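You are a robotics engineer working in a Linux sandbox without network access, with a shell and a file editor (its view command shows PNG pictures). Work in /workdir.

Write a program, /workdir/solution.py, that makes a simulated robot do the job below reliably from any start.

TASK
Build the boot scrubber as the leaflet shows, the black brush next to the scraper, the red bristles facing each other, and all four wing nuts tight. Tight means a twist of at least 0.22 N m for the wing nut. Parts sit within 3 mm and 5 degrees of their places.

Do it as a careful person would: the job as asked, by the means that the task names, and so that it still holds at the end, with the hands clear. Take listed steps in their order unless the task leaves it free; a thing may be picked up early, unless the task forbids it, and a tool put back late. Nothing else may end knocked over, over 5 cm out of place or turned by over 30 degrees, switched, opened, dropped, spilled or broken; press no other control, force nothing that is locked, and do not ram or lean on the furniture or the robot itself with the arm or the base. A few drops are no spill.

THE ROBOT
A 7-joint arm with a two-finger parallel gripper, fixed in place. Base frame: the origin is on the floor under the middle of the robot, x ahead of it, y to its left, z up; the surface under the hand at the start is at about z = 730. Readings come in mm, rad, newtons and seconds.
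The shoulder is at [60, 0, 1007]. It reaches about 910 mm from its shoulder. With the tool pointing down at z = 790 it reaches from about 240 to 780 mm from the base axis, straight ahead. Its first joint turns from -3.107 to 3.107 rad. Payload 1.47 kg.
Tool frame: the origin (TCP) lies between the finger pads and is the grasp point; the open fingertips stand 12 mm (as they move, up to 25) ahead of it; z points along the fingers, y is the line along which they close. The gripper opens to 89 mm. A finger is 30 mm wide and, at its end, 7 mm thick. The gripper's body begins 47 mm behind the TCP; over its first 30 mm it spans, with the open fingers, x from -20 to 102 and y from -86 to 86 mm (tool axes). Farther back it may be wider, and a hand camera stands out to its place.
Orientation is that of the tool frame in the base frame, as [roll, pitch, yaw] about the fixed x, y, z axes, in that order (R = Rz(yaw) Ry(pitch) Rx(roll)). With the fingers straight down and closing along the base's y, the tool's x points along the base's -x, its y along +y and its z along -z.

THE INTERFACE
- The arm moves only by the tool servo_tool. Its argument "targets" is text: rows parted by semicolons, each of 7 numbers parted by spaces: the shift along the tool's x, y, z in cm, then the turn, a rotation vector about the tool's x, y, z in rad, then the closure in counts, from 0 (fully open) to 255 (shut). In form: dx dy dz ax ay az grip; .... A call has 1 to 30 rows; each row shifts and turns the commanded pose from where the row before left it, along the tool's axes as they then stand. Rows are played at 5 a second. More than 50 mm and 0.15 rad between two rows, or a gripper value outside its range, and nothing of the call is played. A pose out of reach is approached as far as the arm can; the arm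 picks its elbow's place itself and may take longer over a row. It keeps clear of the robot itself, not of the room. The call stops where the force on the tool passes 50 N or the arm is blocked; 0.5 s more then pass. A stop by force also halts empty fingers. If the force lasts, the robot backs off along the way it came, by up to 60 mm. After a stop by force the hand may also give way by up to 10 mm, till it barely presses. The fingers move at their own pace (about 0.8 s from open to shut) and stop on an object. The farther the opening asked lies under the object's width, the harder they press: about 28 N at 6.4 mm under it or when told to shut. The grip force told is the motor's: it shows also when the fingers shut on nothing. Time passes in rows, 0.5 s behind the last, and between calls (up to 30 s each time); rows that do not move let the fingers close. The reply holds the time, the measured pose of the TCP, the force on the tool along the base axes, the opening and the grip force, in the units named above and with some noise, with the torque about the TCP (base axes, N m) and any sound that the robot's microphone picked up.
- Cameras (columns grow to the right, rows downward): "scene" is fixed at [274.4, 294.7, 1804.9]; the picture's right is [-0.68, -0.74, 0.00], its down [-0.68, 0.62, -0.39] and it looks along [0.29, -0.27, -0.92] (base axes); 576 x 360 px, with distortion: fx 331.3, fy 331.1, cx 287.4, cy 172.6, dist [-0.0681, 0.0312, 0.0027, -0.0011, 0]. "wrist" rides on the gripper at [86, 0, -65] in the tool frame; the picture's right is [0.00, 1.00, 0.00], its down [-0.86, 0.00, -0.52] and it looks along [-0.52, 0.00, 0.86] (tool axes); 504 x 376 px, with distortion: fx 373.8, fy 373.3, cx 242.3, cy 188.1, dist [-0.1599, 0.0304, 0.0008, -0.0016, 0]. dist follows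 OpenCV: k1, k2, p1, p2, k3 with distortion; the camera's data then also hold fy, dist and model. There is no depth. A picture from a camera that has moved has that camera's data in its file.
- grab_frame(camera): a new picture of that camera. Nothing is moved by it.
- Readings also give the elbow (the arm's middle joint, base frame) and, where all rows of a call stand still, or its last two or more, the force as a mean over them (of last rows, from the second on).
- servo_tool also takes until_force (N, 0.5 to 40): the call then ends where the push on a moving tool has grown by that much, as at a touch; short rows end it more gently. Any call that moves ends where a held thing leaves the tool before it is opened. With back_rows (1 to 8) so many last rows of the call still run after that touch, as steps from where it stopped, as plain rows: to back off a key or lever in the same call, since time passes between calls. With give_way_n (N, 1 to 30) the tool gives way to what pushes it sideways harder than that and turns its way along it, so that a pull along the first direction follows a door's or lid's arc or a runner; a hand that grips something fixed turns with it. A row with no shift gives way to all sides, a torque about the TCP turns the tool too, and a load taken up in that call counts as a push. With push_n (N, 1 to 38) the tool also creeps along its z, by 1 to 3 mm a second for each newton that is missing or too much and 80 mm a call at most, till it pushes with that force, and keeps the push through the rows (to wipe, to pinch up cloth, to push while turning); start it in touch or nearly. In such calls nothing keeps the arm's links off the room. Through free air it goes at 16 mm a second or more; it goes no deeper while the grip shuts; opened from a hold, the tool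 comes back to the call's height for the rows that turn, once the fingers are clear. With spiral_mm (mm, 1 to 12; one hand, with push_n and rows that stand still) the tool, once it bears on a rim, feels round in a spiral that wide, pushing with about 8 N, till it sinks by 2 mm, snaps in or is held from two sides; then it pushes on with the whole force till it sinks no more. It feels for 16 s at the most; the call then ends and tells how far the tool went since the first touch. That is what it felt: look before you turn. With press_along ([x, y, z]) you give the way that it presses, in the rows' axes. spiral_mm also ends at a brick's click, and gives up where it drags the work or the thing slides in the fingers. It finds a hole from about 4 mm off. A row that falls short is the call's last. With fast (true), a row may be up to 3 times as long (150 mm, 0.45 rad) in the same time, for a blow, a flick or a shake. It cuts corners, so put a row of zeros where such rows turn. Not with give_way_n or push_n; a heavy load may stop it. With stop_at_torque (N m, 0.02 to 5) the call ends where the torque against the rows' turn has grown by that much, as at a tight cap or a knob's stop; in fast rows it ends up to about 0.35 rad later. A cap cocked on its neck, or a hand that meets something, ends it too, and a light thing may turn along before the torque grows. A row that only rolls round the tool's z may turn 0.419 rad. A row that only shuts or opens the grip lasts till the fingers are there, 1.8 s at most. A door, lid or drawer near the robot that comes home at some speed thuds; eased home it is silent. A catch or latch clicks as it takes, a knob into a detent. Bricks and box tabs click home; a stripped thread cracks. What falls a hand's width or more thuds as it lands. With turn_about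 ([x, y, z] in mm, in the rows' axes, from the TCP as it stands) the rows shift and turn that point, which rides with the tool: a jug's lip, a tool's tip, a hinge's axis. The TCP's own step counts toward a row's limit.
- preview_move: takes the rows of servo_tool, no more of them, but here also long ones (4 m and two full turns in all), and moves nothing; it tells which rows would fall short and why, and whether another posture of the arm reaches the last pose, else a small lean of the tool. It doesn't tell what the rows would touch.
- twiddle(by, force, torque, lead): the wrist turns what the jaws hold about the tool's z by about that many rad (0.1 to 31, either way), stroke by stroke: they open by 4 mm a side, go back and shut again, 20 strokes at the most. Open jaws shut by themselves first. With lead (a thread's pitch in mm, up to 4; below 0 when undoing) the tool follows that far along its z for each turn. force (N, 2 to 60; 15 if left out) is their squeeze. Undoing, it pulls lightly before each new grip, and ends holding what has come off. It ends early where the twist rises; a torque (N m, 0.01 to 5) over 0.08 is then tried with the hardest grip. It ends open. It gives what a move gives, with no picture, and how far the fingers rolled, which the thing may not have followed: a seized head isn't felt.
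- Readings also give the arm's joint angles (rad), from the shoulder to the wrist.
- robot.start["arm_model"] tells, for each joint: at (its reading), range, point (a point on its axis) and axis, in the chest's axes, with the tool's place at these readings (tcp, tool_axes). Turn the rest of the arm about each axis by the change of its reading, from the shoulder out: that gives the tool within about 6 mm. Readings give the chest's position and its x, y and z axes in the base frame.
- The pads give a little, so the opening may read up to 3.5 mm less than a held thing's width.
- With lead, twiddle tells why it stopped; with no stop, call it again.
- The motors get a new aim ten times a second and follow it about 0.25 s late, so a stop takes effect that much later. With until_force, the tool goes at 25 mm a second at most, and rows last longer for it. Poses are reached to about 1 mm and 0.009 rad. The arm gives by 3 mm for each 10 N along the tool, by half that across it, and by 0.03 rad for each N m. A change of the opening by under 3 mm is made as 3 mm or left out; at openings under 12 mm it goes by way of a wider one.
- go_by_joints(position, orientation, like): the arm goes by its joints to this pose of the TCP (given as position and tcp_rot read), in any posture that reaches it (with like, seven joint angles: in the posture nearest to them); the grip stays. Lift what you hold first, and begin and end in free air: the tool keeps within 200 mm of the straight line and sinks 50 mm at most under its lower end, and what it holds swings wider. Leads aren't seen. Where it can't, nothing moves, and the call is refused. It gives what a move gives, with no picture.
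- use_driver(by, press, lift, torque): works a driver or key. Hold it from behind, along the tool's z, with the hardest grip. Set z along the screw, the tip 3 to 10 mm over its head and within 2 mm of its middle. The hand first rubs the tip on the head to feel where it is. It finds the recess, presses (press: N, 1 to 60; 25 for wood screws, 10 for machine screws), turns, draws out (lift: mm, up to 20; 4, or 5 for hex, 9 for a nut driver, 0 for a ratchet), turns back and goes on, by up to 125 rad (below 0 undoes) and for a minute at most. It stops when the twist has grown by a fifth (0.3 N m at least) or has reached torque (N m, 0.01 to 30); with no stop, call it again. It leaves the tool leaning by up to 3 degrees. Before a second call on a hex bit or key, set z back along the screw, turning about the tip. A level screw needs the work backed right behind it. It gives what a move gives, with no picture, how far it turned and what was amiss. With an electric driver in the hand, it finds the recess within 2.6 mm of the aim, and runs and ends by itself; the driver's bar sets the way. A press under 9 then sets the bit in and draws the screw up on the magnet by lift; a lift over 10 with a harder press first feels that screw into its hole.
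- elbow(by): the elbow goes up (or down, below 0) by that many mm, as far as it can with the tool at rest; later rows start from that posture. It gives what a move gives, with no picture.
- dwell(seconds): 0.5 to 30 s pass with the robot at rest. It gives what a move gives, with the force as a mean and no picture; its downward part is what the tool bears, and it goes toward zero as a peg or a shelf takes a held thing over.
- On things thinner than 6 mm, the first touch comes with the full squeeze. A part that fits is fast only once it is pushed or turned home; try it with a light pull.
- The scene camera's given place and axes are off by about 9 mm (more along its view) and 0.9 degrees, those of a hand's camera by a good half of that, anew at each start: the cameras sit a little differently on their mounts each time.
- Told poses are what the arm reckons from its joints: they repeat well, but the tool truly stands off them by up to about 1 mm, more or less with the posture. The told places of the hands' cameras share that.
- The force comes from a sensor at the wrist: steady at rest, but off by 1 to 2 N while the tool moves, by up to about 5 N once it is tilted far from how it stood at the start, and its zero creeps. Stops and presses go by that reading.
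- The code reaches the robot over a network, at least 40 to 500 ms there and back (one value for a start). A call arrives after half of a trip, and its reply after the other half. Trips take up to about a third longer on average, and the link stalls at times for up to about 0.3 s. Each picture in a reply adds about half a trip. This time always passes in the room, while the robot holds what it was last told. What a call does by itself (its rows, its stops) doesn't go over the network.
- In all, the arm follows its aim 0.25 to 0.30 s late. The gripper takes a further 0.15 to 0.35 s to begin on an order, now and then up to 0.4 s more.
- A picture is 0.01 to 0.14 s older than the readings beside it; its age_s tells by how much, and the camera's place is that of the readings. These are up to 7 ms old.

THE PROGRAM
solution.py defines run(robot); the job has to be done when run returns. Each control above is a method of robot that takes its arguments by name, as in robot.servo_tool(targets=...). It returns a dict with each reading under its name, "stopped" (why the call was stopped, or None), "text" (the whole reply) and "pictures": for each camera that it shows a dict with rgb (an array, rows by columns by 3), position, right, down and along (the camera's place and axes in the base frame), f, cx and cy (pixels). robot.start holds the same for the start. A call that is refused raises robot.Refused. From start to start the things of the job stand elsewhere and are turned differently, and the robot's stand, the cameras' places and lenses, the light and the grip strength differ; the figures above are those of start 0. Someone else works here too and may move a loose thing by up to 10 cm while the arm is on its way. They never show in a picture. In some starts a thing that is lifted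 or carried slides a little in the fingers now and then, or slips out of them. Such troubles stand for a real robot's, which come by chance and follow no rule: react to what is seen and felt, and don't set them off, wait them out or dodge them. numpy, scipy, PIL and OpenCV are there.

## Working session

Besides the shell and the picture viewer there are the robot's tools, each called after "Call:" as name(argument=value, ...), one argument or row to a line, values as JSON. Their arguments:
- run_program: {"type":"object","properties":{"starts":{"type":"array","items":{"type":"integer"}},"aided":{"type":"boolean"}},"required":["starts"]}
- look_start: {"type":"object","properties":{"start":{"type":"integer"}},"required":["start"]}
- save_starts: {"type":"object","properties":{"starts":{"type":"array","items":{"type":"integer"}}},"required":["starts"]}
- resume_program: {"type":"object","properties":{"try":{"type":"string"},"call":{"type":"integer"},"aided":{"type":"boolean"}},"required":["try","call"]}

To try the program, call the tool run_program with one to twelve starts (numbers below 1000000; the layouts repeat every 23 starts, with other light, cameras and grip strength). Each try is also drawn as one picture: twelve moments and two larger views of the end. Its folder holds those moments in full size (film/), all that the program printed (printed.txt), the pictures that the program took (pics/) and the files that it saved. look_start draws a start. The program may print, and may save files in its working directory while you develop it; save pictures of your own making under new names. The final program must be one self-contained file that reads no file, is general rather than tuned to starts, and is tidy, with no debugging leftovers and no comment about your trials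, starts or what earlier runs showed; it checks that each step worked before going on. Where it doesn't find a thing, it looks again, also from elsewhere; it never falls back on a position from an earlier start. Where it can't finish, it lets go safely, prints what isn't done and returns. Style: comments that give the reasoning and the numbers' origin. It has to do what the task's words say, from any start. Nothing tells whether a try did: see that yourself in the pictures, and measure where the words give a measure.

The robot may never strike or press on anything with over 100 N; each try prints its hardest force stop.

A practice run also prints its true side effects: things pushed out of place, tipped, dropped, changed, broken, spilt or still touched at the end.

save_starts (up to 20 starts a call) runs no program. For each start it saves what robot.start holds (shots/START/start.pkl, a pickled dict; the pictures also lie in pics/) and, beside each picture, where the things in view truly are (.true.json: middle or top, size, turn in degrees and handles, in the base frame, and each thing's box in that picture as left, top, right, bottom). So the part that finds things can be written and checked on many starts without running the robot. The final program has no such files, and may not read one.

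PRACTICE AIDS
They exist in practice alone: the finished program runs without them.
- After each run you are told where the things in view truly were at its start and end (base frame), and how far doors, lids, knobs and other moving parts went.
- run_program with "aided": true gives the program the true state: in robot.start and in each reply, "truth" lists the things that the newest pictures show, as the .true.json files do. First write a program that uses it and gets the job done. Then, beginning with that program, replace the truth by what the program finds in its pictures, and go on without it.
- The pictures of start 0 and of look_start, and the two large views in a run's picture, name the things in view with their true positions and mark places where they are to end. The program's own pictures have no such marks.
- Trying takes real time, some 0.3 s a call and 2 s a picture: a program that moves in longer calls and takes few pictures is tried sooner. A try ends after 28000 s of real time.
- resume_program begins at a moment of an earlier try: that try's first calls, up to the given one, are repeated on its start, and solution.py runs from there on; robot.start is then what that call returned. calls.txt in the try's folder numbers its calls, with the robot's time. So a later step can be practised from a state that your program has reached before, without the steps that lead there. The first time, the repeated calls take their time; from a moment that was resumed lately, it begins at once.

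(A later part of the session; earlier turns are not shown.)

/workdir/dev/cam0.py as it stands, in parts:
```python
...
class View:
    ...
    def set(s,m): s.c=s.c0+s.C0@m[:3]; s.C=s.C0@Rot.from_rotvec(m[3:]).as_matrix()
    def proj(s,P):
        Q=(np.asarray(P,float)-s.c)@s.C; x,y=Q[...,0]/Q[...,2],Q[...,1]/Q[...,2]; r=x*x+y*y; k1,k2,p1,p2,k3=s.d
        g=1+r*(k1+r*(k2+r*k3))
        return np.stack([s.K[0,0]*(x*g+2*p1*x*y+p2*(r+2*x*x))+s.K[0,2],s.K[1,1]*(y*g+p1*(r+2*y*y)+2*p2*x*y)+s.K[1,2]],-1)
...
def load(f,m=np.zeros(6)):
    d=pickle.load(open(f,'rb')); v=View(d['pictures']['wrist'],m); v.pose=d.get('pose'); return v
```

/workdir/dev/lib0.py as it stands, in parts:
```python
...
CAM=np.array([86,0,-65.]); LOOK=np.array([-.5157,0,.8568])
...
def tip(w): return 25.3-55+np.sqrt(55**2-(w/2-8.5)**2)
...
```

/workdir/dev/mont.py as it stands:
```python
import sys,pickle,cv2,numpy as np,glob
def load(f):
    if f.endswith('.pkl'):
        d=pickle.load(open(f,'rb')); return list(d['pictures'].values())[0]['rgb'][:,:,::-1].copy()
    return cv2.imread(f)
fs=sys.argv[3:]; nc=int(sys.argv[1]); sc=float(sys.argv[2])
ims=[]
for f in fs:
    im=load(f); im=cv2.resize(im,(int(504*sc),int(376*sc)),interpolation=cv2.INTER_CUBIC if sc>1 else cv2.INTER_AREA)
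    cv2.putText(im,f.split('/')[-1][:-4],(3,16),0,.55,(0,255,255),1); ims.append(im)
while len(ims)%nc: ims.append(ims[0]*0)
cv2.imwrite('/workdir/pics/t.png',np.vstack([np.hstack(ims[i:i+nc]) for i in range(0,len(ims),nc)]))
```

Call:
run_program(
  starts=[1,3,5,7,8,15],
  aided=true,
)

```text
start 1: the program ran to its end; ended at 24 s after 22 calls; force stops 0; side effects: none; picture: runs/008_start1/film.png
truly, at the start (base frame, mm): black sole brush middle [778.0, -359.0, 760.0], turned -90.0 degrees; brown sole brush middle [706.0, -359.0, 760.0], turned -90.0 degrees; brown sole brush middle [634.0, -359.0, 760.0], turned -90.0 degrees; mud scraper middle [573.0, -359.0, 766.0], turned -90.0 degrees; side brush middle [698.0, 288.0, 758.0], turned -90.0 degrees; clamp strip middle [698.0, 113.0, 751.0], turned -90.0 degrees; side brush middle [726.0, 206.0, 758.0], turned -90.0 degrees; clamp strip middle [698.0, -231.0, 751.0], turned -90.0 degrees; spacer tube middle [592.0, 359.0, 739.0], turned -7.0 degrees; spacer tube middle [459.0, 306.0, 739.0], turned -80.0 degrees; spacer tube middle [576.0, 223.0, 759.0], turned -116.0 degrees; spacer tube middle [465.0, 173.0, 748.0], turned -105.0 degrees; wing nut middle [477.0, -111.0, 738.0], turned -40.0 degrees; wing nut middle [445.0, -269.0, 738.0], turned -138.0 degrees; wing nut middle [454.0, -341.0, 738.0], turned 82.0 degrees; wing nut middle [500.0, -421.0, 749.0], turned -41.0 degrees
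truly, at the end (base frame, mm): black sole brush middle [778.0, -359.0, 760.0], turned -90.0 degrees; brown sole brush middle [706.0, -359.0, 760.0], turned -90.0 degrees; brown sole brush middle [634.0, -359.0, 760.0], turned -90.0 degrees; mud scraper middle [573.0, -359.0, 766.0], turned -90.0 degrees; side brush middle [698.0, 288.0, 758.0], turned -90.0 degrees; clamp strip middle [698.0, 113.0, 751.0], turned -90.0 degrees; side brush middle [726.0, 206.0, 758.0], turned -90.0 degrees; clamp strip middle [698.0, -231.0, 751.0], turned -90.0 degrees; spacer tube middle [592.0, 359.0, 739.0], turned -7.0 degrees; spacer tube middle [459.0, 306.0, 739.0], turned -80.0 degrees; spacer tube middle [576.0, 223.0, 759.0], turned -116.0 degrees; spacer tube middle [465.0, 173.0, 748.0], turned -105.0 degrees; wing nut middle [477.0, -111.0, 738.0], turned -40.0 degrees; wing nut middle [445.0, -269.0, 738.0], turned -138.0 degrees; wing nut middle [454.0, -341.0, 738.0], turned 82.0 degrees; wing nut middle [500.0, -421.0, 749.0], turned -41.0 degrees
t0 1798328025.7986326
o0 joints 3.4 sim 2.6 real 1.2 pic [-0.22  0.    0.5 ] [-1.59  3.95  0.  ] [-0.1  -0.11  0.1   2.35  0.02  0.36 -0.01]
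c0 fast 1.4 sim 1.9 real 1.2 pic [ 0.63  0.2  -0.62] [ 2.75 -7.33  1.83] [-0.14  0.16  0.03  1.97  0.08  0.58 -0.16]
c1 fast 2.0 sim 1.8 real 2.4 pic [-0.46 -1.36  0.38] [-5.3  -1.53 -1.65] [-0.26  0.54  0.2   1.4   0.07  1.25 -1.85]
c2 joints 5.1 sim 4.5 real 2.1 pic [ 0.11 -0.33  0.08] [-4.62 -1.53  0.13] [-0.04  0.54 -0.06  1.39 -0.14  1.26  1.87]
c3 fast 1.8 sim 1.4 real 1.3 pic [-0.39  0.66 -0.25] [-0.22  5.47 -2.1 ] [-0.23  0.51  0.18  1.47 -0.22  1.04  0.72]
o1 slow 2.2 sim 2.1 real 1.4 pic [0.98 1.1  0.3 ] [ 3.56 -0.05  1.71] [-0.96  0.31  0.32  1.8   0.39  0.66 -0.94]
o2 fast 1.2 sim 1.3 real 1.7 pic [-1.31 -0.4  -0.64] [-2.11  1.2   1.93] [-0.93  0.15  0.24  2.12  0.21  0.68 -0.84]
o3 fast 1.5 sim 1.0 real 1.1 pic [ 0.39 -0.07 -0.24] [-3.55 -5.85 -4.4 ] [-0.59  0.52  0.11  1.68 -0.05  0.34 -0.04]
o4 fast 1.5 sim 1.2 real 1.2 pic [-0.   -0.6  -1.15] [ 5.59  7.47 -0.02] [-0.85  0.51  0.25  1.65 -0.01  0.85 -0.64]
SHORT [590.02 231.   980.  ] [591.9 232.1 977.9] [-0.22  0.11  0.69  2.08 -0.6   0.56  0.91]
o5 fast 2.0 sim 1.6 real 1.4 pic [ 1.88  1.1  -2.1 ] [-10.54  -2.03  -3.44] [-0.22  0.11  0.69  2.08 -0.6   0.56  0.91]
o6 fast 1.6 sim 1.7 real 1.1 pic [-0.51 -0.7  -0.14] [10.07  2.21  1.92] [-0.27 -0.02  0.7   2.33 -0.15  0.59  0.55]
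t1 1798328062.9820075 37.183375120162964

start 3: the program ran to its end; ended at 27 s after 22 calls; force stops 0; side effects: none; picture: runs/008_start3/film.png
truly, at the start (base frame, mm): black sole brush middle [778.0, -409.0, 760.0], turned -90.0 degrees; brown sole brush middle [706.0, -409.0, 760.0], turned -90.0 degrees; brown sole brush middle [634.0, -409.0, 760.0], turned -90.0 degrees; mud scraper middle [573.0, -409.0, 766.0], turned -90.0 degrees; side brush middle [698.0, 238.0, 758.0], turned -90.0 degrees; clamp strip middle [698.0, 63.0, 751.0], turned -90.0 degrees; side brush middle [698.0, 146.0, 758.0], turned -90.0 degrees; clamp strip middle [698.0, -281.0, 751.0], turned -90.0 degrees; spacer tube middle [499.0, 268.0, 759.0], turned 24.0 degrees; spacer tube middle [465.0, 236.0, 739.0], turned -97.0 degrees; spacer tube middle [444.0, 124.0, 748.0], turned 2.0 degrees; spacer tube middle [435.0, -45.0, 748.0], turned -12.0 degrees; wing nut middle [456.0, -370.0, 738.0], turned 111.0 degrees; wing nut middle [538.0, -385.0, 749.0], turned 65.0 degrees; wing nut middle [425.0, -422.0, 738.0], turned -27.0 degrees; wing nut middle [518.0, -468.0, 751.0], turned -90.0 degrees
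truly, at the end (base frame, mm): black sole brush middle [778.0, -409.0, 760.0], turned -90.0 degrees; brown sole brush middle [706.0, -409.0, 760.0], turned -90.0 degrees; brown sole brush middle [634.0, -409.0, 760.0], turned -90.0 degrees; mud scraper middle [573.0, -409.0, 766.0], turned -90.0 degrees; side brush middle [698.0, 238.0, 758.0], turned -90.0 degrees; clamp strip middle [698.0, 63.0, 751.0], turned -90.0 degrees; side brush middle [698.0, 146.0, 758.0], turned -90.0 degrees; clamp strip middle [698.0, -281.0, 751.0], turned -90.0 degrees; spacer tube middle [499.0, 268.0, 759.0], turned 24.0 degrees; spacer tube middle [465.0, 236.0, 739.0], turned -97.0 degrees; spacer tube middle [444.0, 124.0, 748.0], turned 2.0 degrees; spacer tube middle [435.0, -45.0, 748.0], turned -12.0 degrees; wing nut middle [456.0, -370.0, 738.0], turned 111.0 degrees; wing nut middle [538.0, -385.0, 749.0], turned 65.0 degrees; wing nut middle [425.0, -422.0, 738.0], turned -27.0 degrees; wing nut middle [518.0, -468.0, 751.0], turned -90.0 degrees
t0 1798327993.8655012
o0 joints 3.4 sim 4.1 real 1.4 pic [-0.12 -0.1  -0.5 ] [ 0.44 -1.05 -1.72] [ 0.01 -0.11 -0.01  2.35  0.    0.36 -0.  ]
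c0 fast 1.8 sim 2.2 real 2.2 pic [-0.47 -0.2   0.18] [ 1.9  -0.33  3.63] [-0.08  0.18 -0.12  1.95  0.19  0.6  -0.33]
c1 fast 2.2 sim 1.9 real 1.2 pic [ 0.44 -0.26  0.48] [ 1.54 -3.53  0.33] [-0.28  0.57  0.13  1.34  0.09  1.29 -1.94]
c2 joints 5.3 sim 4.6 real 2.1 pic [ 0.11 -0.03 -0.12] [-1.27 -1.53 -1.84] [-0.14  0.56 -0.03  1.36 -0.16  1.26  1.8 ]
c3 fast 2.0 sim 2.3 real 1.3 pic [-0.39  0.06  0.25] [-0.92  5.47  1.84] [-0.31  0.53  0.18  1.43 -0.21  1.04  0.63]
o1 slow 2.2 sim 2.3 real 1.5 pic [1.68 1.3  0.1 ] [ 5.14  1.94 -2.57] [-1.09  0.44  0.42  1.64  0.29  0.72 -0.93]
o2 fast 1.3 sim 0.9 real 2.5 pic [-1.91 -0.4   0.06] [-4.88 -4.81  4.82] [-1.07  0.26  0.32  1.98  0.14  0.73 -0.85]
o3 fast 2.4 sim 1.8 real 1.5 pic [-0.11 -1.57 -0.14] [2.64 0.14 1.37] [-0.68  0.61  0.15  1.55  0.01  0.39 -0.16]
o4 fast 2.3 sim 2.1 real 1.4 pic [1.   1.6  0.35] [-1.77 -1.53  0.98] [-0.92  0.62  0.28  1.47 -0.07  0.93 -0.66]
o5 fast 2.3 sim 2.3 real 2.0 pic [-1.82  1.    1.1 ] [-0.56  3.95 -1.71] [-0.44 -0.    0.8   2.2  -0.42  0.47  0.69]
o6 fast 1.7 sim 1.6 real 1.2 pic [-0.21 -0.9  -0.44] [ 2.11 -3.8  -1.93] [-0.49 -0.11  0.82  2.4  -0.    0.57  0.33]
t1 1798328038.0516021 44.18610095977783

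start 5: the program ran to its end; ended at 28 s after 22 calls; force stops 0; side effects: none; picture: runs/008_start5/film.png
truly, at the start (base frame, mm): black sole brush middle [789.0, -338.0, 760.0], turned -118.0 degrees; brown sole brush middle [706.0, -359.0, 760.0], turned -90.0 degrees; brown sole brush middle [634.0, -359.0, 760.0], turned -90.0 degrees; mud scraper middle [573.0, -359.0, 766.0], turned -90.0 degrees; side brush middle [698.0, 288.0, 758.0], turned -90.0 degrees; clamp strip middle [698.0, 113.0, 751.0], turned -90.0 degrees; side brush middle [698.0, 196.0, 758.0], turned -90.0 degrees; clamp strip middle [698.0, -231.0, 751.0], turned -90.0 degrees; spacer tube middle [578.0, 257.0, 759.0], turned 92.0 degrees; spacer tube middle [533.0, 240.0, 759.0], turned -90.0 degrees; spacer tube middle [434.0, 104.0, 748.0], turned 15.0 degrees; spacer tube middle [498.0, 7.0, 759.0], turned -155.0 degrees; wing nut middle [522.0, -134.0, 749.0], turned -180.0 degrees; wing nut middle [474.0, -234.0, 737.0], turned -117.0 degrees; wing nut middle [528.0, -376.0, 749.0], turned -121.0 degrees; wing nut middle [442.0, -401.0, 738.0], turned -67.0 degrees
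truly, at the end (base frame, mm): black sole brush middle [789.0, -338.0, 760.0], turned -118.0 degrees; brown sole brush middle [706.0, -359.0, 760.0], turned -90.0 degrees; brown sole brush middle [634.0, -359.0, 760.0], turned -90.0 degrees; mud scraper middle [573.0, -359.0, 766.0], turned -90.0 degrees; side brush middle [698.0, 288.0, 758.0], turned -90.0 degrees; clamp strip middle [698.0, 113.0, 751.0], turned -90.0 degrees; side brush middle [698.0, 196.0, 758.0], turned -90.0 degrees; clamp strip middle [698.0, -231.0, 751.0], turned -90.0 degrees; spacer tube middle [578.0, 257.0, 759.0], turned 92.0 degrees; spacer tube middle [533.0, 240.0, 759.0], turned -90.0 degrees; spacer tube middle [434.0, 104.0, 748.0], turned 15.0 degrees; spacer tube middle [498.0, 7.0, 759.0], turned -155.0 degrees; wing nut middle [522.0, -134.0, 749.0], turned -180.0 degrees; wing nut middle [474.0, -234.0, 737.0], turned -117.0 degrees; wing nut middle [528.0, -376.0, 749.0], turned -121.0 degrees; wing nut middle [442.0, -401.0, 738.0], turned -67.0 degrees
t0 1798328029.8510096
o0 joints 3.5 sim 4.2 real 1.4 pic [ 0.08 -0.4  -0.6 ] [-1.02 -0.04 -4.29] [-0.01 -0.11  0.01  2.35  0.    0.36 -0.01]
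c0 fast 1.5 sim 2.2 real 1.7 pic [-0.07  0.1   0.48] [ 4.75 -0.33  1.81] [-0.06  0.15 -0.05  1.98  0.11  0.57 -0.18]
c1 fast 2.0 sim 2.4 real 1.1 pic [-0.06 -0.16  0.08] [-6.17 -1.54  3.27] [-0.26  0.54  0.2   1.4   0.07  1.25 -1.85]
c2 joints 5.1 sim 5.1 real 1.9 pic [-0.29  0.67 -0.02] [-2.93 -3.53 -3.81] [-0.05  0.54 -0.04  1.39 -0.15  1.26  1.88]
c3 fast 1.7 sim 1.5 real 1.2 pic [ 0.21  0.06 -0.25] [-1.92  5.47  1.84] [-0.21  0.51  0.15  1.46 -0.21  1.04  0.71]
o1 slow 3.0 sim 2.4 real 1.1 pic [0.68 0.9  0.6 ] [-0.98 -0.05  4.29] [-0.98  0.31  0.35  1.8   0.37  0.65 -0.92]
o2 fast 2.5 sim 2.2 real 1.8 pic [-0.51 -2.6   0.26] [-0.56  1.2  -3.86] [-0.96  0.15  0.27  2.11  0.2   0.69 -0.84]
o3 fast 1.3 sim 1.0 real 1.0 pic [-1.01 -0.37  0.16] [-0.22 -6.87 -0.27] [-0.58  0.52  0.09  1.68 -0.01  0.34 -0.06]
o4 fast 1.5 sim 1.3 real 1.0 pic [ 0.7   0.5  -1.75] [-1.59  6.47  0.01] [-0.86  0.51  0.26  1.66 -0.02  0.84 -0.62]
SHORT [590.02 231.   980.  ] [591.4 228.3 980. ] [-0.25  0.1   0.71  2.09 -0.57  0.55  0.87]
o5 fast 2.7 sim 2.2 real 1.6 pic [ 1.38 -2.7   0.  ] [ 0.44 -2.05 -1.72] [-0.25  0.1   0.71  2.09 -0.57  0.55  0.87]
SHORT [505.61 191.   904.84] [504.4 194.2 904.6] [-0.28 -0.02  0.72  2.33 -0.17  0.59  0.57]
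o6 fast 2.6 sim 1.6 real 1.0 pic [-1.21  3.2  -0.24] [ 2.11  1.2  -1.93] [-0.28 -0.02  0.72  2.33 -0.17  0.59  0.57]
t1 1798328070.8448415 40.99383211135864

start 7: the program ran to its end; ended at 29 s after 22 calls; force stops 0; side effects: none; picture: runs/008_start7/film.png
truly, at the start (base frame, mm): black sole brush middle [820.0, -226.0, 759.0], turned 134.0 degrees; brown sole brush middle [706.0, -259.0, 760.0], turned -90.0 degrees; brown sole brush middle [634.0, -259.0, 760.0], turned -90.0 degrees; mud scraper middle [573.0, -259.0, 766.0], turned -90.0 degrees; side brush middle [698.0, 388.0, 758.0], turned -90.0 degrees; clamp strip middle [698.0, 213.0, 751.0], turned -90.0 degrees; side brush middle [698.0, 296.0, 758.0], turned -90.0 degrees; clamp strip middle [698.0, -131.0, 751.0], turned -90.0 degrees; spacer tube middle [562.0, 462.0, 739.0], turned 6.0 degrees; spacer tube middle [578.0, 337.0, 759.0], turned 58.0 degrees; spacer tube middle [443.0, 261.0, 748.0], turned 3.0 degrees; spacer tube middle [494.0, 324.0, 759.0], turned 109.0 degrees; wing nut middle [424.0, -123.0, 738.0], turned 158.0 degrees; wing nut middle [477.0, -143.0, 738.0], turned -100.0 degrees; wing nut middle [460.0, -233.0, 738.0], turned 150.0 degrees; wing nut middle [465.0, -293.0, 738.0], turned -154.0 degrees
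truly, at the end (base frame, mm): black sole brush middle [820.0, -226.0, 759.0], turned 134.0 degrees; brown sole brush middle [706.0, -259.0, 760.0], turned -90.0 degrees; brown sole brush middle [634.0, -259.0, 760.0], turned -90.0 degrees; mud scraper middle [573.0, -259.0, 766.0], turned -90.0 degrees; side brush middle [698.0, 388.0, 758.0], turned -90.0 degrees; clamp strip middle [698.0, 213.0, 751.0], turned -90.0 degrees; side brush middle [698.0, 296.0, 758.0], turned -90.0 degrees; clamp strip middle [698.0, -131.0, 751.0], turned -90.0 degrees; spacer tube middle [562.0, 462.0, 739.0], turned 6.0 degrees; spacer tube middle [578.0, 337.0, 759.0], turned 58.0 degrees; spacer tube middle [443.0, 261.0, 748.0], turned 3.0 degrees; spacer tube middle [494.0, 324.0, 759.0], turned 109.0 degrees; wing nut middle [424.0, -123.0, 738.0], turned 158.0 degrees; wing nut middle [477.0, -143.0, 738.0], turned -100.0 degrees; wing nut middle [460.0, -233.0, 738.0], turned 150.0 degrees; wing nut middle [465.0, -293.0, 738.0], turned -154.0 degrees
t0 1798327993.2490547
o0 joints 3.5 sim 4.3 real 1.3 pic [-0.12 -1.7  -0.1 ] [ 1.99 -0.04  6.  ] [ 0.04 -0.11 -0.05  2.35 -0.    0.36  0.  ]
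c0 fast 1.8 sim 1.5 real 2.3 pic [-0.17  2.1  -0.02] [-4.49 -5.32 -4.55] [ 0.08  0.15  0.    1.99 -0.07  0.58  0.13]
c1 fast 2.2 sim 2.5 real 1.3 pic [0.54 0.14 0.58] [-5.96 -1.52 -3.62] [-0.15  0.54  0.28  1.42  0.03  1.21 -1.67]
c2 joints 5.5 sim 4.7 real 2.1 pic [ 0.11  0.17 -0.02] [ 1.4  -1.53  1.12] [ 0.12  0.54 -0.05  1.39 -0.14  1.29  2.04]
c3 fast 2.0 sim 1.9 real 1.4 pic [ 0.21 -0.84  0.45] [ 0.64 -1.53 -7.02] [-0.07  0.51  0.18  1.45 -0.24  1.07  0.87]
o1 slow 2.4 sim 2.3 real 1.4 pic [-2.22  1.9   0.3 ] [-2.01 -0.05  6.  ] [-0.69  0.1   0.19  2.06  0.46  0.54 -0.84]
o2 fast 2.0 sim 1.8 real 2.4 pic [ 0.19 -1.   -0.74] [-4.11  1.2   1.93] [-0.67 -0.03  0.16  2.34  0.23  0.61 -0.68]
o3 fast 2.3 sim 2.4 real 1.5 pic [-0.51  0.83 -0.04] [-1.12 -4.86 -3.56] [-0.36  0.39  0.01  1.88 -0.17  0.27  0.22]
o4 fast 1.7 sim 1.1 real 1.5 pic [ 0.7   0.2  -0.25] [ 1.95  8.47 -1.97] [-0.69  0.33  0.22  1.92  0.03  0.74 -0.52]
o5 fast 2.2 sim 2.6 real 1.8 pic [ 1.38 -0.3   0.  ] [-7.59 -5.05 -0.02] [ 0.06  0.3   0.64  1.83 -0.76  0.75  1.13]
o6 fast 2.7 sim 3.3 real 1.6 pic [ 0.69  0.5  -0.44] [3.07 3.2  1.93] [-0.07  0.19  0.72  2.11 -0.43  0.71  0.93]
t1 1798328040.2850728 47.03601837158203

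start 8: the program ran to its end; ended at 24 s after 22 calls; force stops 0; side effects: none; picture: runs/008_start8/film.png
truly, at the start (base frame, mm): black sole brush middle [831.0, -184.0, 755.0], turned -93.0 degrees; brown sole brush middle [706.0, -159.0, 760.0], turned -90.0 degrees; brown sole brush middle [634.0, -159.0, 760.0], turned -90.0 degrees; mud scraper middle [573.0, -159.0, 766.0], turned -90.0 degrees; side brush middle [698.0, 487.0, 758.0], turned -90.0 degrees; clamp strip middle [698.0, 313.0, 751.0], turned -90.0 degrees; side brush middle [659.0, 398.0, 758.0], turned -101.0 degrees; clamp strip middle [698.0, -31.0, 751.0], turned -90.0 degrees; spacer tube middle [574.0, 471.0, 759.0], turned 12.0 degrees; spacer tube middle [468.0, 500.0, 739.0], turned 100.0 degrees; spacer tube middle [466.0, 232.0, 739.0], turned 92.0 degrees; spacer tube middle [494.0, 300.0, 759.0], turned 146.0 degrees; wing nut middle [473.0, 3.0, 738.0], turned 120.0 degrees; wing nut middle [544.0, -49.0, 749.0], turned -20.0 degrees; wing nut middle [484.0, -165.0, 740.0], turned -81.0 degrees; wing nut middle [475.0, -212.0, 738.0], turned -14.0 degrees
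truly, at the end (base frame, mm): black sole brush middle [831.0, -184.0, 755.0], turned -93.0 degrees; brown sole brush middle [706.0, -159.0, 760.0], turned -90.0 degrees; brown sole brush middle [634.0, -159.0, 760.0], turned -90.0 degrees; mud scraper middle [573.0, -159.0, 766.0], turned -90.0 degrees; side brush middle [698.0, 487.0, 758.0], turned -90.0 degrees; clamp strip middle [698.0, 313.0, 751.0], turned -90.0 degrees; side brush middle [659.0, 398.0, 758.0], turned -101.0 degrees; clamp strip middle [698.0, -31.0, 751.0], turned -90.0 degrees; spacer tube middle [574.0, 471.0, 759.0], turned 12.0 degrees; spacer tube middle [468.0, 500.0, 739.0], turned 100.0 degrees; spacer tube middle [466.0, 232.0, 739.0], turned 92.0 degrees; spacer tube middle [494.0, 300.0, 759.0], turned 146.0 degrees; wing nut middle [473.0, 3.0, 738.0], turned 120.0 degrees; wing nut middle [544.0, -49.0, 749.0], turned -20.0 degrees; wing nut middle [484.0, -165.0, 740.0], turned -81.0 degrees; wing nut middle [475.0, -212.0, 738.0], turned -14.0 degrees
t0 1798327993.880301
o0 joints 3.4 sim 4.4 real 1.3 pic [-0.12  0.1  -0.5 ] [ 1.59  0.95 -0.  ] [ 0.03 -0.11 -0.03  2.35 -0.    0.36  0.  ]
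c0 fast 1.7 sim 1.5 real 1.9 pic [-0.07  0.2   0.38] [-5.48 -0.32 -4.53] [ 0.15  0.21  0.11  1.91 -0.23  0.62  0.42]
c1 fast 2.0 sim 1.5 real 1.2 pic [ 0.54 -0.56  0.08] [-0.11  5.47 -1.64] [-0.1   0.62  0.44  1.34 -0.07  1.21 -1.45]
c2 joints 4.9 sim 4.1 real 1.8 pic [-0.29 -0.13  0.08] [3.57 0.47 0.13] [ 0.26  0.6  -0.03  1.28 -0.13  1.35  2.19]
c3 fast 1.7 sim 2.1 real 1.4 pic [ 0.61  0.16 -0.85] [-3.06 -7.53 -3.1 ] [ 0.12  0.57  0.15  1.35 -0.24  1.14  1.03]
o1 slow 2.3 sim 2.5 real 1.4 pic [-1.52  0.2   0.5 ] [-5.22  5.94  5.99] [-0.38 -0.03  0.07  2.24  0.39  0.43 -0.62]
o2 fast 1.6 sim 2.1 real 2.3 pic [-0.21 -0.1  -0.44] [ 1.44 -1.8  -3.86] [-0.39 -0.16  0.09  2.48  0.17  0.57 -0.43]
o3 fast 1.3 sim 1.4 real 1.2 pic [-0.11 -0.27  0.76] [-2.69 -3.87  3.01] [-0.21  0.31 -0.    1.97 -0.45  0.29  0.62]
o4 fast 1.5 sim 2.1 real 1.3 pic [-0.1  -0.8  -0.45] [ 0.12  8.47 -3.93] [-0.57  0.21  0.26  2.09  0.01  0.68 -0.33]
o5 fast 2.0 sim 3.2 real 1.4 pic [-0.72  1.8  -1.1 ] [ 0.59 -5.05  0.  ] [ 0.36  0.53  0.55  1.51 -0.83  0.93  1.23]
o6 fast 1.8 sim 2.5 real 1.1 pic [ 0.99 -1.4   0.26] [ 0.41  5.2  -0.  ] [ 0.21  0.41  0.64  1.82 -0.58  0.86  1.14]
t1 1798328037.4502358 43.56993508338928

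start 15: the program ran to its end; ended at 34 s after 22 calls; force stops 0; side effects: none; picture: runs/008_start15/film.png
truly, at the start (base frame, mm): black sole brush middle [801.0, -343.0, 760.0], turned -2.0 degrees; brown sole brush middle [706.0, -359.0, 760.0], turned -90.0 degrees; brown sole brush middle [634.0, -359.0, 760.0], turned -90.0 degrees; mud scraper middle [573.0, -359.0, 766.0], turned -90.0 degrees; side brush middle [719.0, 300.0, 758.0], turned 68.0 degrees; clamp strip middle [698.0, 113.0, 751.0], turned -90.0 degrees; side brush middle [698.0, 196.0, 758.0], turned -90.0 degrees; clamp strip middle [698.0, -231.0, 751.0], turned -90.0 degrees; spacer tube middle [516.0, 329.0, 759.0], turned -76.0 degrees; spacer tube middle [577.0, 312.0, 759.0], turned 102.0 degrees; spacer tube middle [504.0, 93.0, 759.0], turned 147.0 degrees; spacer tube middle [509.0, 40.0, 759.0], turned -96.0 degrees; wing nut middle [469.0, -196.0, 738.0], turned -58.0 degrees; wing nut middle [430.0, -268.0, 738.0], turned 26.0 degrees; wing nut middle [504.0, -283.0, 749.0], turned 71.0 degrees; wing nut middle [482.0, -404.0, 739.0], turned -5.0 degrees
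truly, at the end (base frame, mm): black sole brush middle [801.0, -343.0, 760.0], turned -2.0 degrees; brown sole brush middle [706.0, -359.0, 760.0], turned -90.0 degrees; brown sole brush middle [634.0, -359.0, 760.0], turned -90.0 degrees; mud scraper middle [573.0, -359.0, 766.0], turned -90.0 degrees; side brush middle [719.0, 300.0, 758.0], turned 68.0 degrees; clamp strip middle [698.0, 113.0, 751.0], turned -90.0 degrees; side brush middle [698.0, 196.0, 758.0], turned -90.0 degrees; clamp strip middle [698.0, -231.0, 751.0], turned -90.0 degrees; spacer tube middle [516.0, 329.0, 759.0], turned -76.0 degrees; spacer tube middle [577.0, 312.0, 759.0], turned 102.0 degrees; spacer tube middle [504.0, 93.0, 759.0], turned 147.0 degrees; spacer tube middle [509.0, 40.0, 759.0], turned -96.0 degrees; wing nut middle [469.0, -196.0, 738.0], turned -58.0 degrees; wing nut middle [430.0, -268.0, 738.0], turned 26.0 degrees; wing nut middle [504.0, -283.0, 749.0], turned 71.0 degrees; wing nut middle [482.0, -404.0, 739.0], turned -5.0 degrees
t0 1798327999.063209
o0 joints 3.8 sim 3.1 real 1.6 pic [0.18 0.2  0.6 ] [ 0.62 -4.05 -1.72] [-0.03 -0.11  0.03  2.34  0.01  0.37 -0.01]
c0 fast 2.0 sim 2.0 real 2.1 pic [ 0.03 -0.6  -0.52] [ 0.75 -0.33  1.81] [-0.07  0.15 -0.04  1.98  0.1   0.57 -0.18]
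c1 fast 2.6 sim 2.3 real 2.7 pic [-0.26  0.14 -0.12] [-3.48 -6.53 -0.67] [-0.26  0.54  0.21  1.4   0.06  1.25 -1.84]
c2 joints 5.7 sim 3.9 real 2.1 pic [0.41 0.27 0.48] [ 3.57 -1.53  0.14] [-0.06  0.54 -0.03  1.4  -0.16  1.26  1.89]
c3 fast 2.3 sim 2.4 real 2.0 pic [ 0.01 -0.94 -0.75] [-8.05 -3.52 -3.1 ] [-0.22  0.52  0.16  1.44 -0.21  1.06  0.71]
o1 slow 3.5 sim 3.6 real 2.3 pic [-0.32  1.6  -1.2 ] [1.93 6.97 7.68] [-1.01  0.31  0.38  1.81  0.38  0.64 -0.92]
o2 fast 2.0 sim 1.3 real 1.4 pic [-0.91 -0.6   0.56] [ 1.21 -1.8  -6.76] [-0.98  0.15  0.29  2.11  0.19  0.69 -0.84]
o3 fast 2.8 sim 2.6 real 1.3 pic [-0.91 -2.07 -0.14] [-2.55 -1.87  1.37] [-0.59  0.52  0.11  1.69 -0.04  0.33 -0.04]
o4 fast 1.9 sim 2.5 real 1.9 pic [ 0.5  -0.2   0.75] [ 3.95  7.46 -1.98] [-0.84  0.51  0.24  1.65 -0.01  0.86 -0.64]
SHORT [590.02 231.   980.  ] [594.  228.8 975.1] [-0.3   0.12  0.77  2.08 -0.62  0.56  0.91]
o5 fast 3.3 sim 3.2 real 1.5 pic [ 3.98 -2.2  -4.9 ] [-4.62 -5.06  1.71] [-0.3   0.12  0.77  2.08 -0.62  0.56  0.91]
SHORT [505.61 191.   904.84] [504.7 194.2 906. ] [-0.35 -0.02  0.79  2.32 -0.17  0.61  0.57]
o6 fast 3.1 sim 2.8 real 1.5 pic [-0.91  3.2   1.16] [-0.11 -1.8   1.93] [-0.35 -0.02  0.79  2.32 -0.17  0.61  0.57]
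t1 1798328049.1930027 50.129794120788574
```

```bash
cd /workdir; grep -h "^t[01]" runs/*/printed.txt
```

```text
t0 1798328025.7986326
t1 1798328062.9820075 37.183375120162964
t0 1798327999.063209
t1 1798328049.1930027 50.129794120788574
t0 1798327993.8655012
t1 1798328038.0516021 44.18610095977783
t0 1798328029.8510096
t1 1798328070.8448415 40.99383211135864
t0 1798327993.2490547
t1 1798328040.2850728 47.03601837158203
t0 1798327993.880301
t1 1798328037.4502358 43.56993508338928
```

```bash
cd /workdir; python3 dev/mont.py 4 .85 runs/008_start8/{c1,o1,o2,o3,o4,o5,o6}.pkl runs/008_start15/{o3,o5}.pkl runs/008_start5/{c3,o2}.pkl runs/008_start7/o3.pkl
```

```text
(no output)
```

View /workdir/pics/t.png

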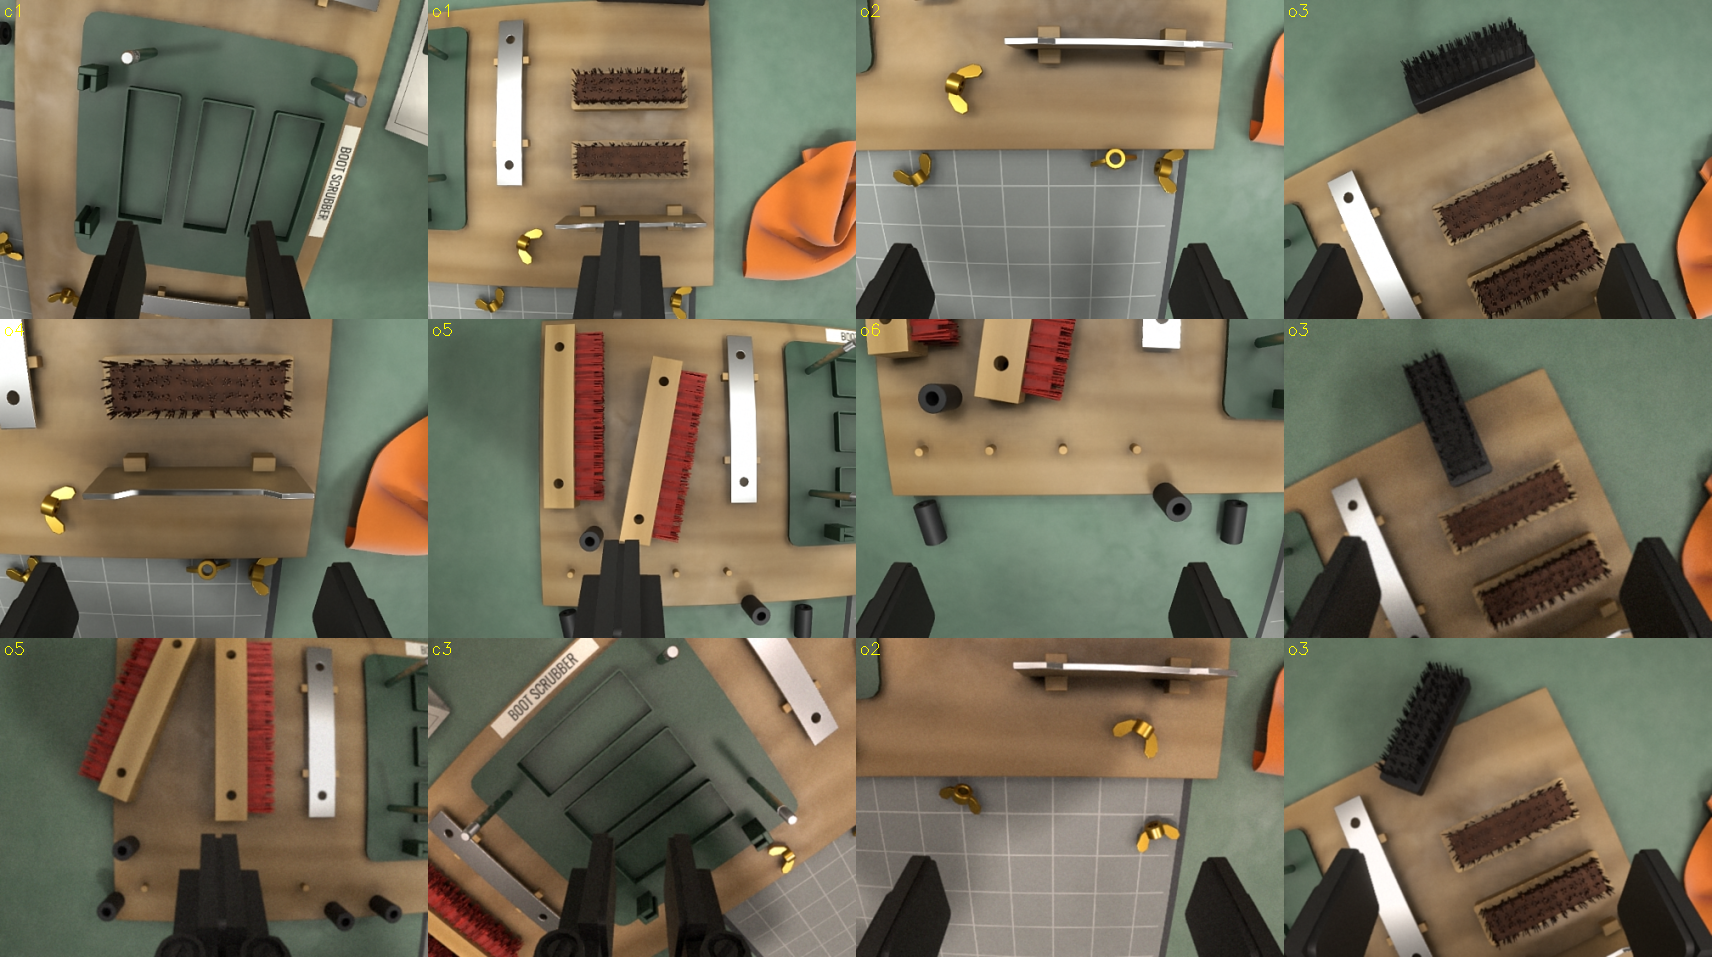

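```bash
cd /workdir/dev; python3 - <<'E'
from cam0 import *
m=np.load('../runs/005_start0/mount.npy')
N=np.array([[0,1,0],[-.8568,0,-.5157],[-.5157,0,.8568]]).T
ims=[]
for g,x0 in ((0,0),(100,40),(200,110),(230,130)):
    v=load(f'../runs/005_start0/g{g:03d}.pkl',m); w=v.pose[2]
    v.C0=N; v.c0=CAM; v.set(m)
    sc=4; im=cv2.resize(v.rgb[226:,x0:x0+(150 if g<200 else 250)],None,fx=sc,fy=sc,interpolation=cv2.INTER_CUBIC); im=(255*(im/255.)**.45).astype(np.uint8)
    for s in (1,-1):
        t=tip(w)
        for L in ([[15,s*w/2,t-40],[15,s*w/2,t],[-15,s*w/2,t],[-15,s*w/2,t-40]],[[15,s*w/2,t],[15,s*(w/2+7),t],[15,s*(w/2+7),t-20]]):
            u=(v.proj(L)-[x0,226]+.5)*sc-.5; cv2.polylines(im,[np.int32(u*16)],False,(255,0,255),1,cv2.LINE_AA,4)
    ims.append(im)
cv2.imwrite('../pics/t.png',np.vstack([np.hstack([ims[0],ims[2]]),np.hstack([ims[1],ims[3]])])[:,:,::-1])
E
```

```text
(no output)
```

View /workdir/pics/t.png

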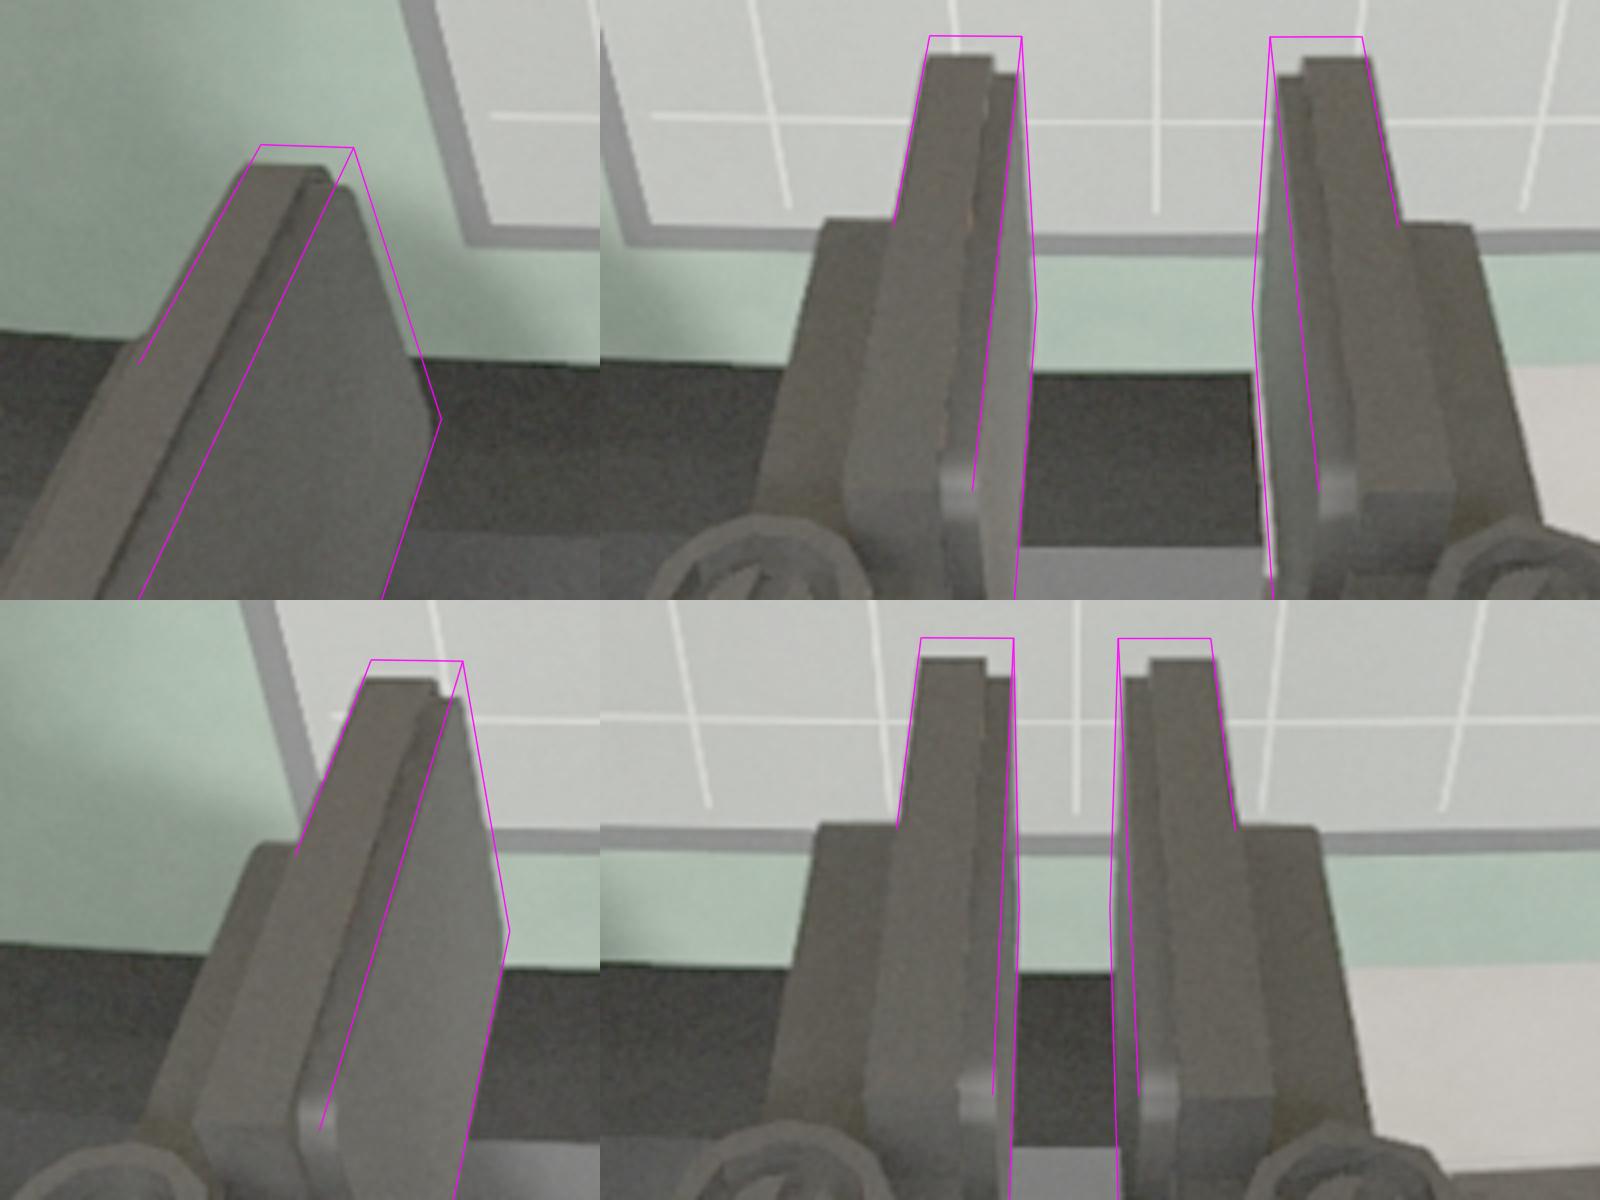

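```bash
cd /workdir/dev; python3 - <<'E'
from cam0 import *
import glob
np.set_printoptions(precision=2,suppress=True,linewidth=200)
def col(v,P,r=2):
    u=np.round(v.proj(P)).astype(int); return np.median(v.rgb[u[1]-r:u[1]+r+1,u[0]-r:u[0]+r+1].reshape(-1,3),0).astype(int)
for d in sorted(glob.glob('../runs/008_*')):
    o=pickle.load(open(d+'/o1.pkl','rb')); T=o['truth']; y0=[t for t in T if 'scraper' in t['name']][0]['centre'][1]+300
    v=load(d+'/o1.pkl'); v5=load(d+'/o5.pkl'); v0=load(d+'/c0.pkl'); v3=load(d+'/o3.pkl'); v2=load(d+'/o2.pkl')
    bl=[t for t in pickle.load(open(d+'/o3.pkl','rb'))['truth'] if 'black' in t['name']][0]['centre']
    print(d[-7:],'board',col(v,[600,y0-220,741]),'table',col(v,[720,y0-430,730]),'plate',col(v0,[690,y0+105,746]),col(v0,[580,y0,746]),'strip',col(v,[698,y0-172,753]),'brown',col(v,[706,y0-300,775]),'black',col(v3,bl),'finger',np.median(v.rgb[300:330,220:260].reshape(-1,3),0),'mat',np.median(v2.rgb[230:300,150:300].reshape(-1,3),0))
    m=(v2.rgb[...,0].astype(int)-v2.rgb[...,2]>0.65*v2.rgb[...,0])&(v2.rgb[...,1]>.6*v2.rgb[...,0]); print('      brass',np.percentile(v2.rgb[m],[10,50,90],axis=0).astype(int).tolist(),'cloth',np.median(v.rgb[230:280,420:470].reshape(-1,3),0))
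E
```

```text
_start1 board [150 122  89] table [120 141 122] plate [ 89 101  89] [30 29 27] strip [255 255 255] brown [76 52 40] black [35 34 32] finger [45. 44. 41.] mat [145. 147. 141.]
      brass [[67, 46, 9], [123, 92, 28], [205, 160, 59]] cloth [202. 106.  47.]
start15 board [121  94  69] table [113 130 110] plate [80 87 74] [35 33 30] strip [250 247 245] brown [64 42 32] black [27 25 23] finger [35. 33. 30.] mat [145. 142. 135.]
      brass [[74, 51, 11], [118, 87, 28], [192, 148, 53]] cloth [180.  90.  39.]
_start3 board [183 153 116] table [136 160 140] plate [ 98 111  98] [45 45 41] strip [255 255 255] brown [78 55 43] black [38 36 35] finger [52. 51. 48.] mat [161. 162. 158.]
      brass [[79, 52, 10], [173, 132, 49], [248, 197, 74]] cloth [232. 122.  55.]
_start5 board [129  98  69] table [119 130 109] plate [89 94 81] [43 40 36] strip [255 255 255] brown [53 32 23] black [29 25 23] finger [37. 33. 29.] mat [156. 147. 139.]
      brass [[66, 43, 8], [134, 95, 33], [233, 174, 63]] cloth [193.  94.  39.]
_start7 board [151 119  87] table [134 153 130] plate [106 116 100] [49 46 41] strip [255 255 255] brown [76 51 39] black [35 32 31] finger [47. 44. 41.] mat [139. 136. 128.]
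      brass [[67, 47, 9], [113, 83, 27], [226, 172, 64]] cloth [214. 109.  49.]
_start8 board [166 140 104] table [132 158 137] plate [106 125 108] [41 41 37] strip [255 255 255] brown [74 53 42] black [39 38 37] finger [48. 47. 44.] mat [125. 128. 123.]
      brass [[75, 51, 10], [127, 97, 30], [228, 177, 61]] cloth [224. 119.  53.]
```

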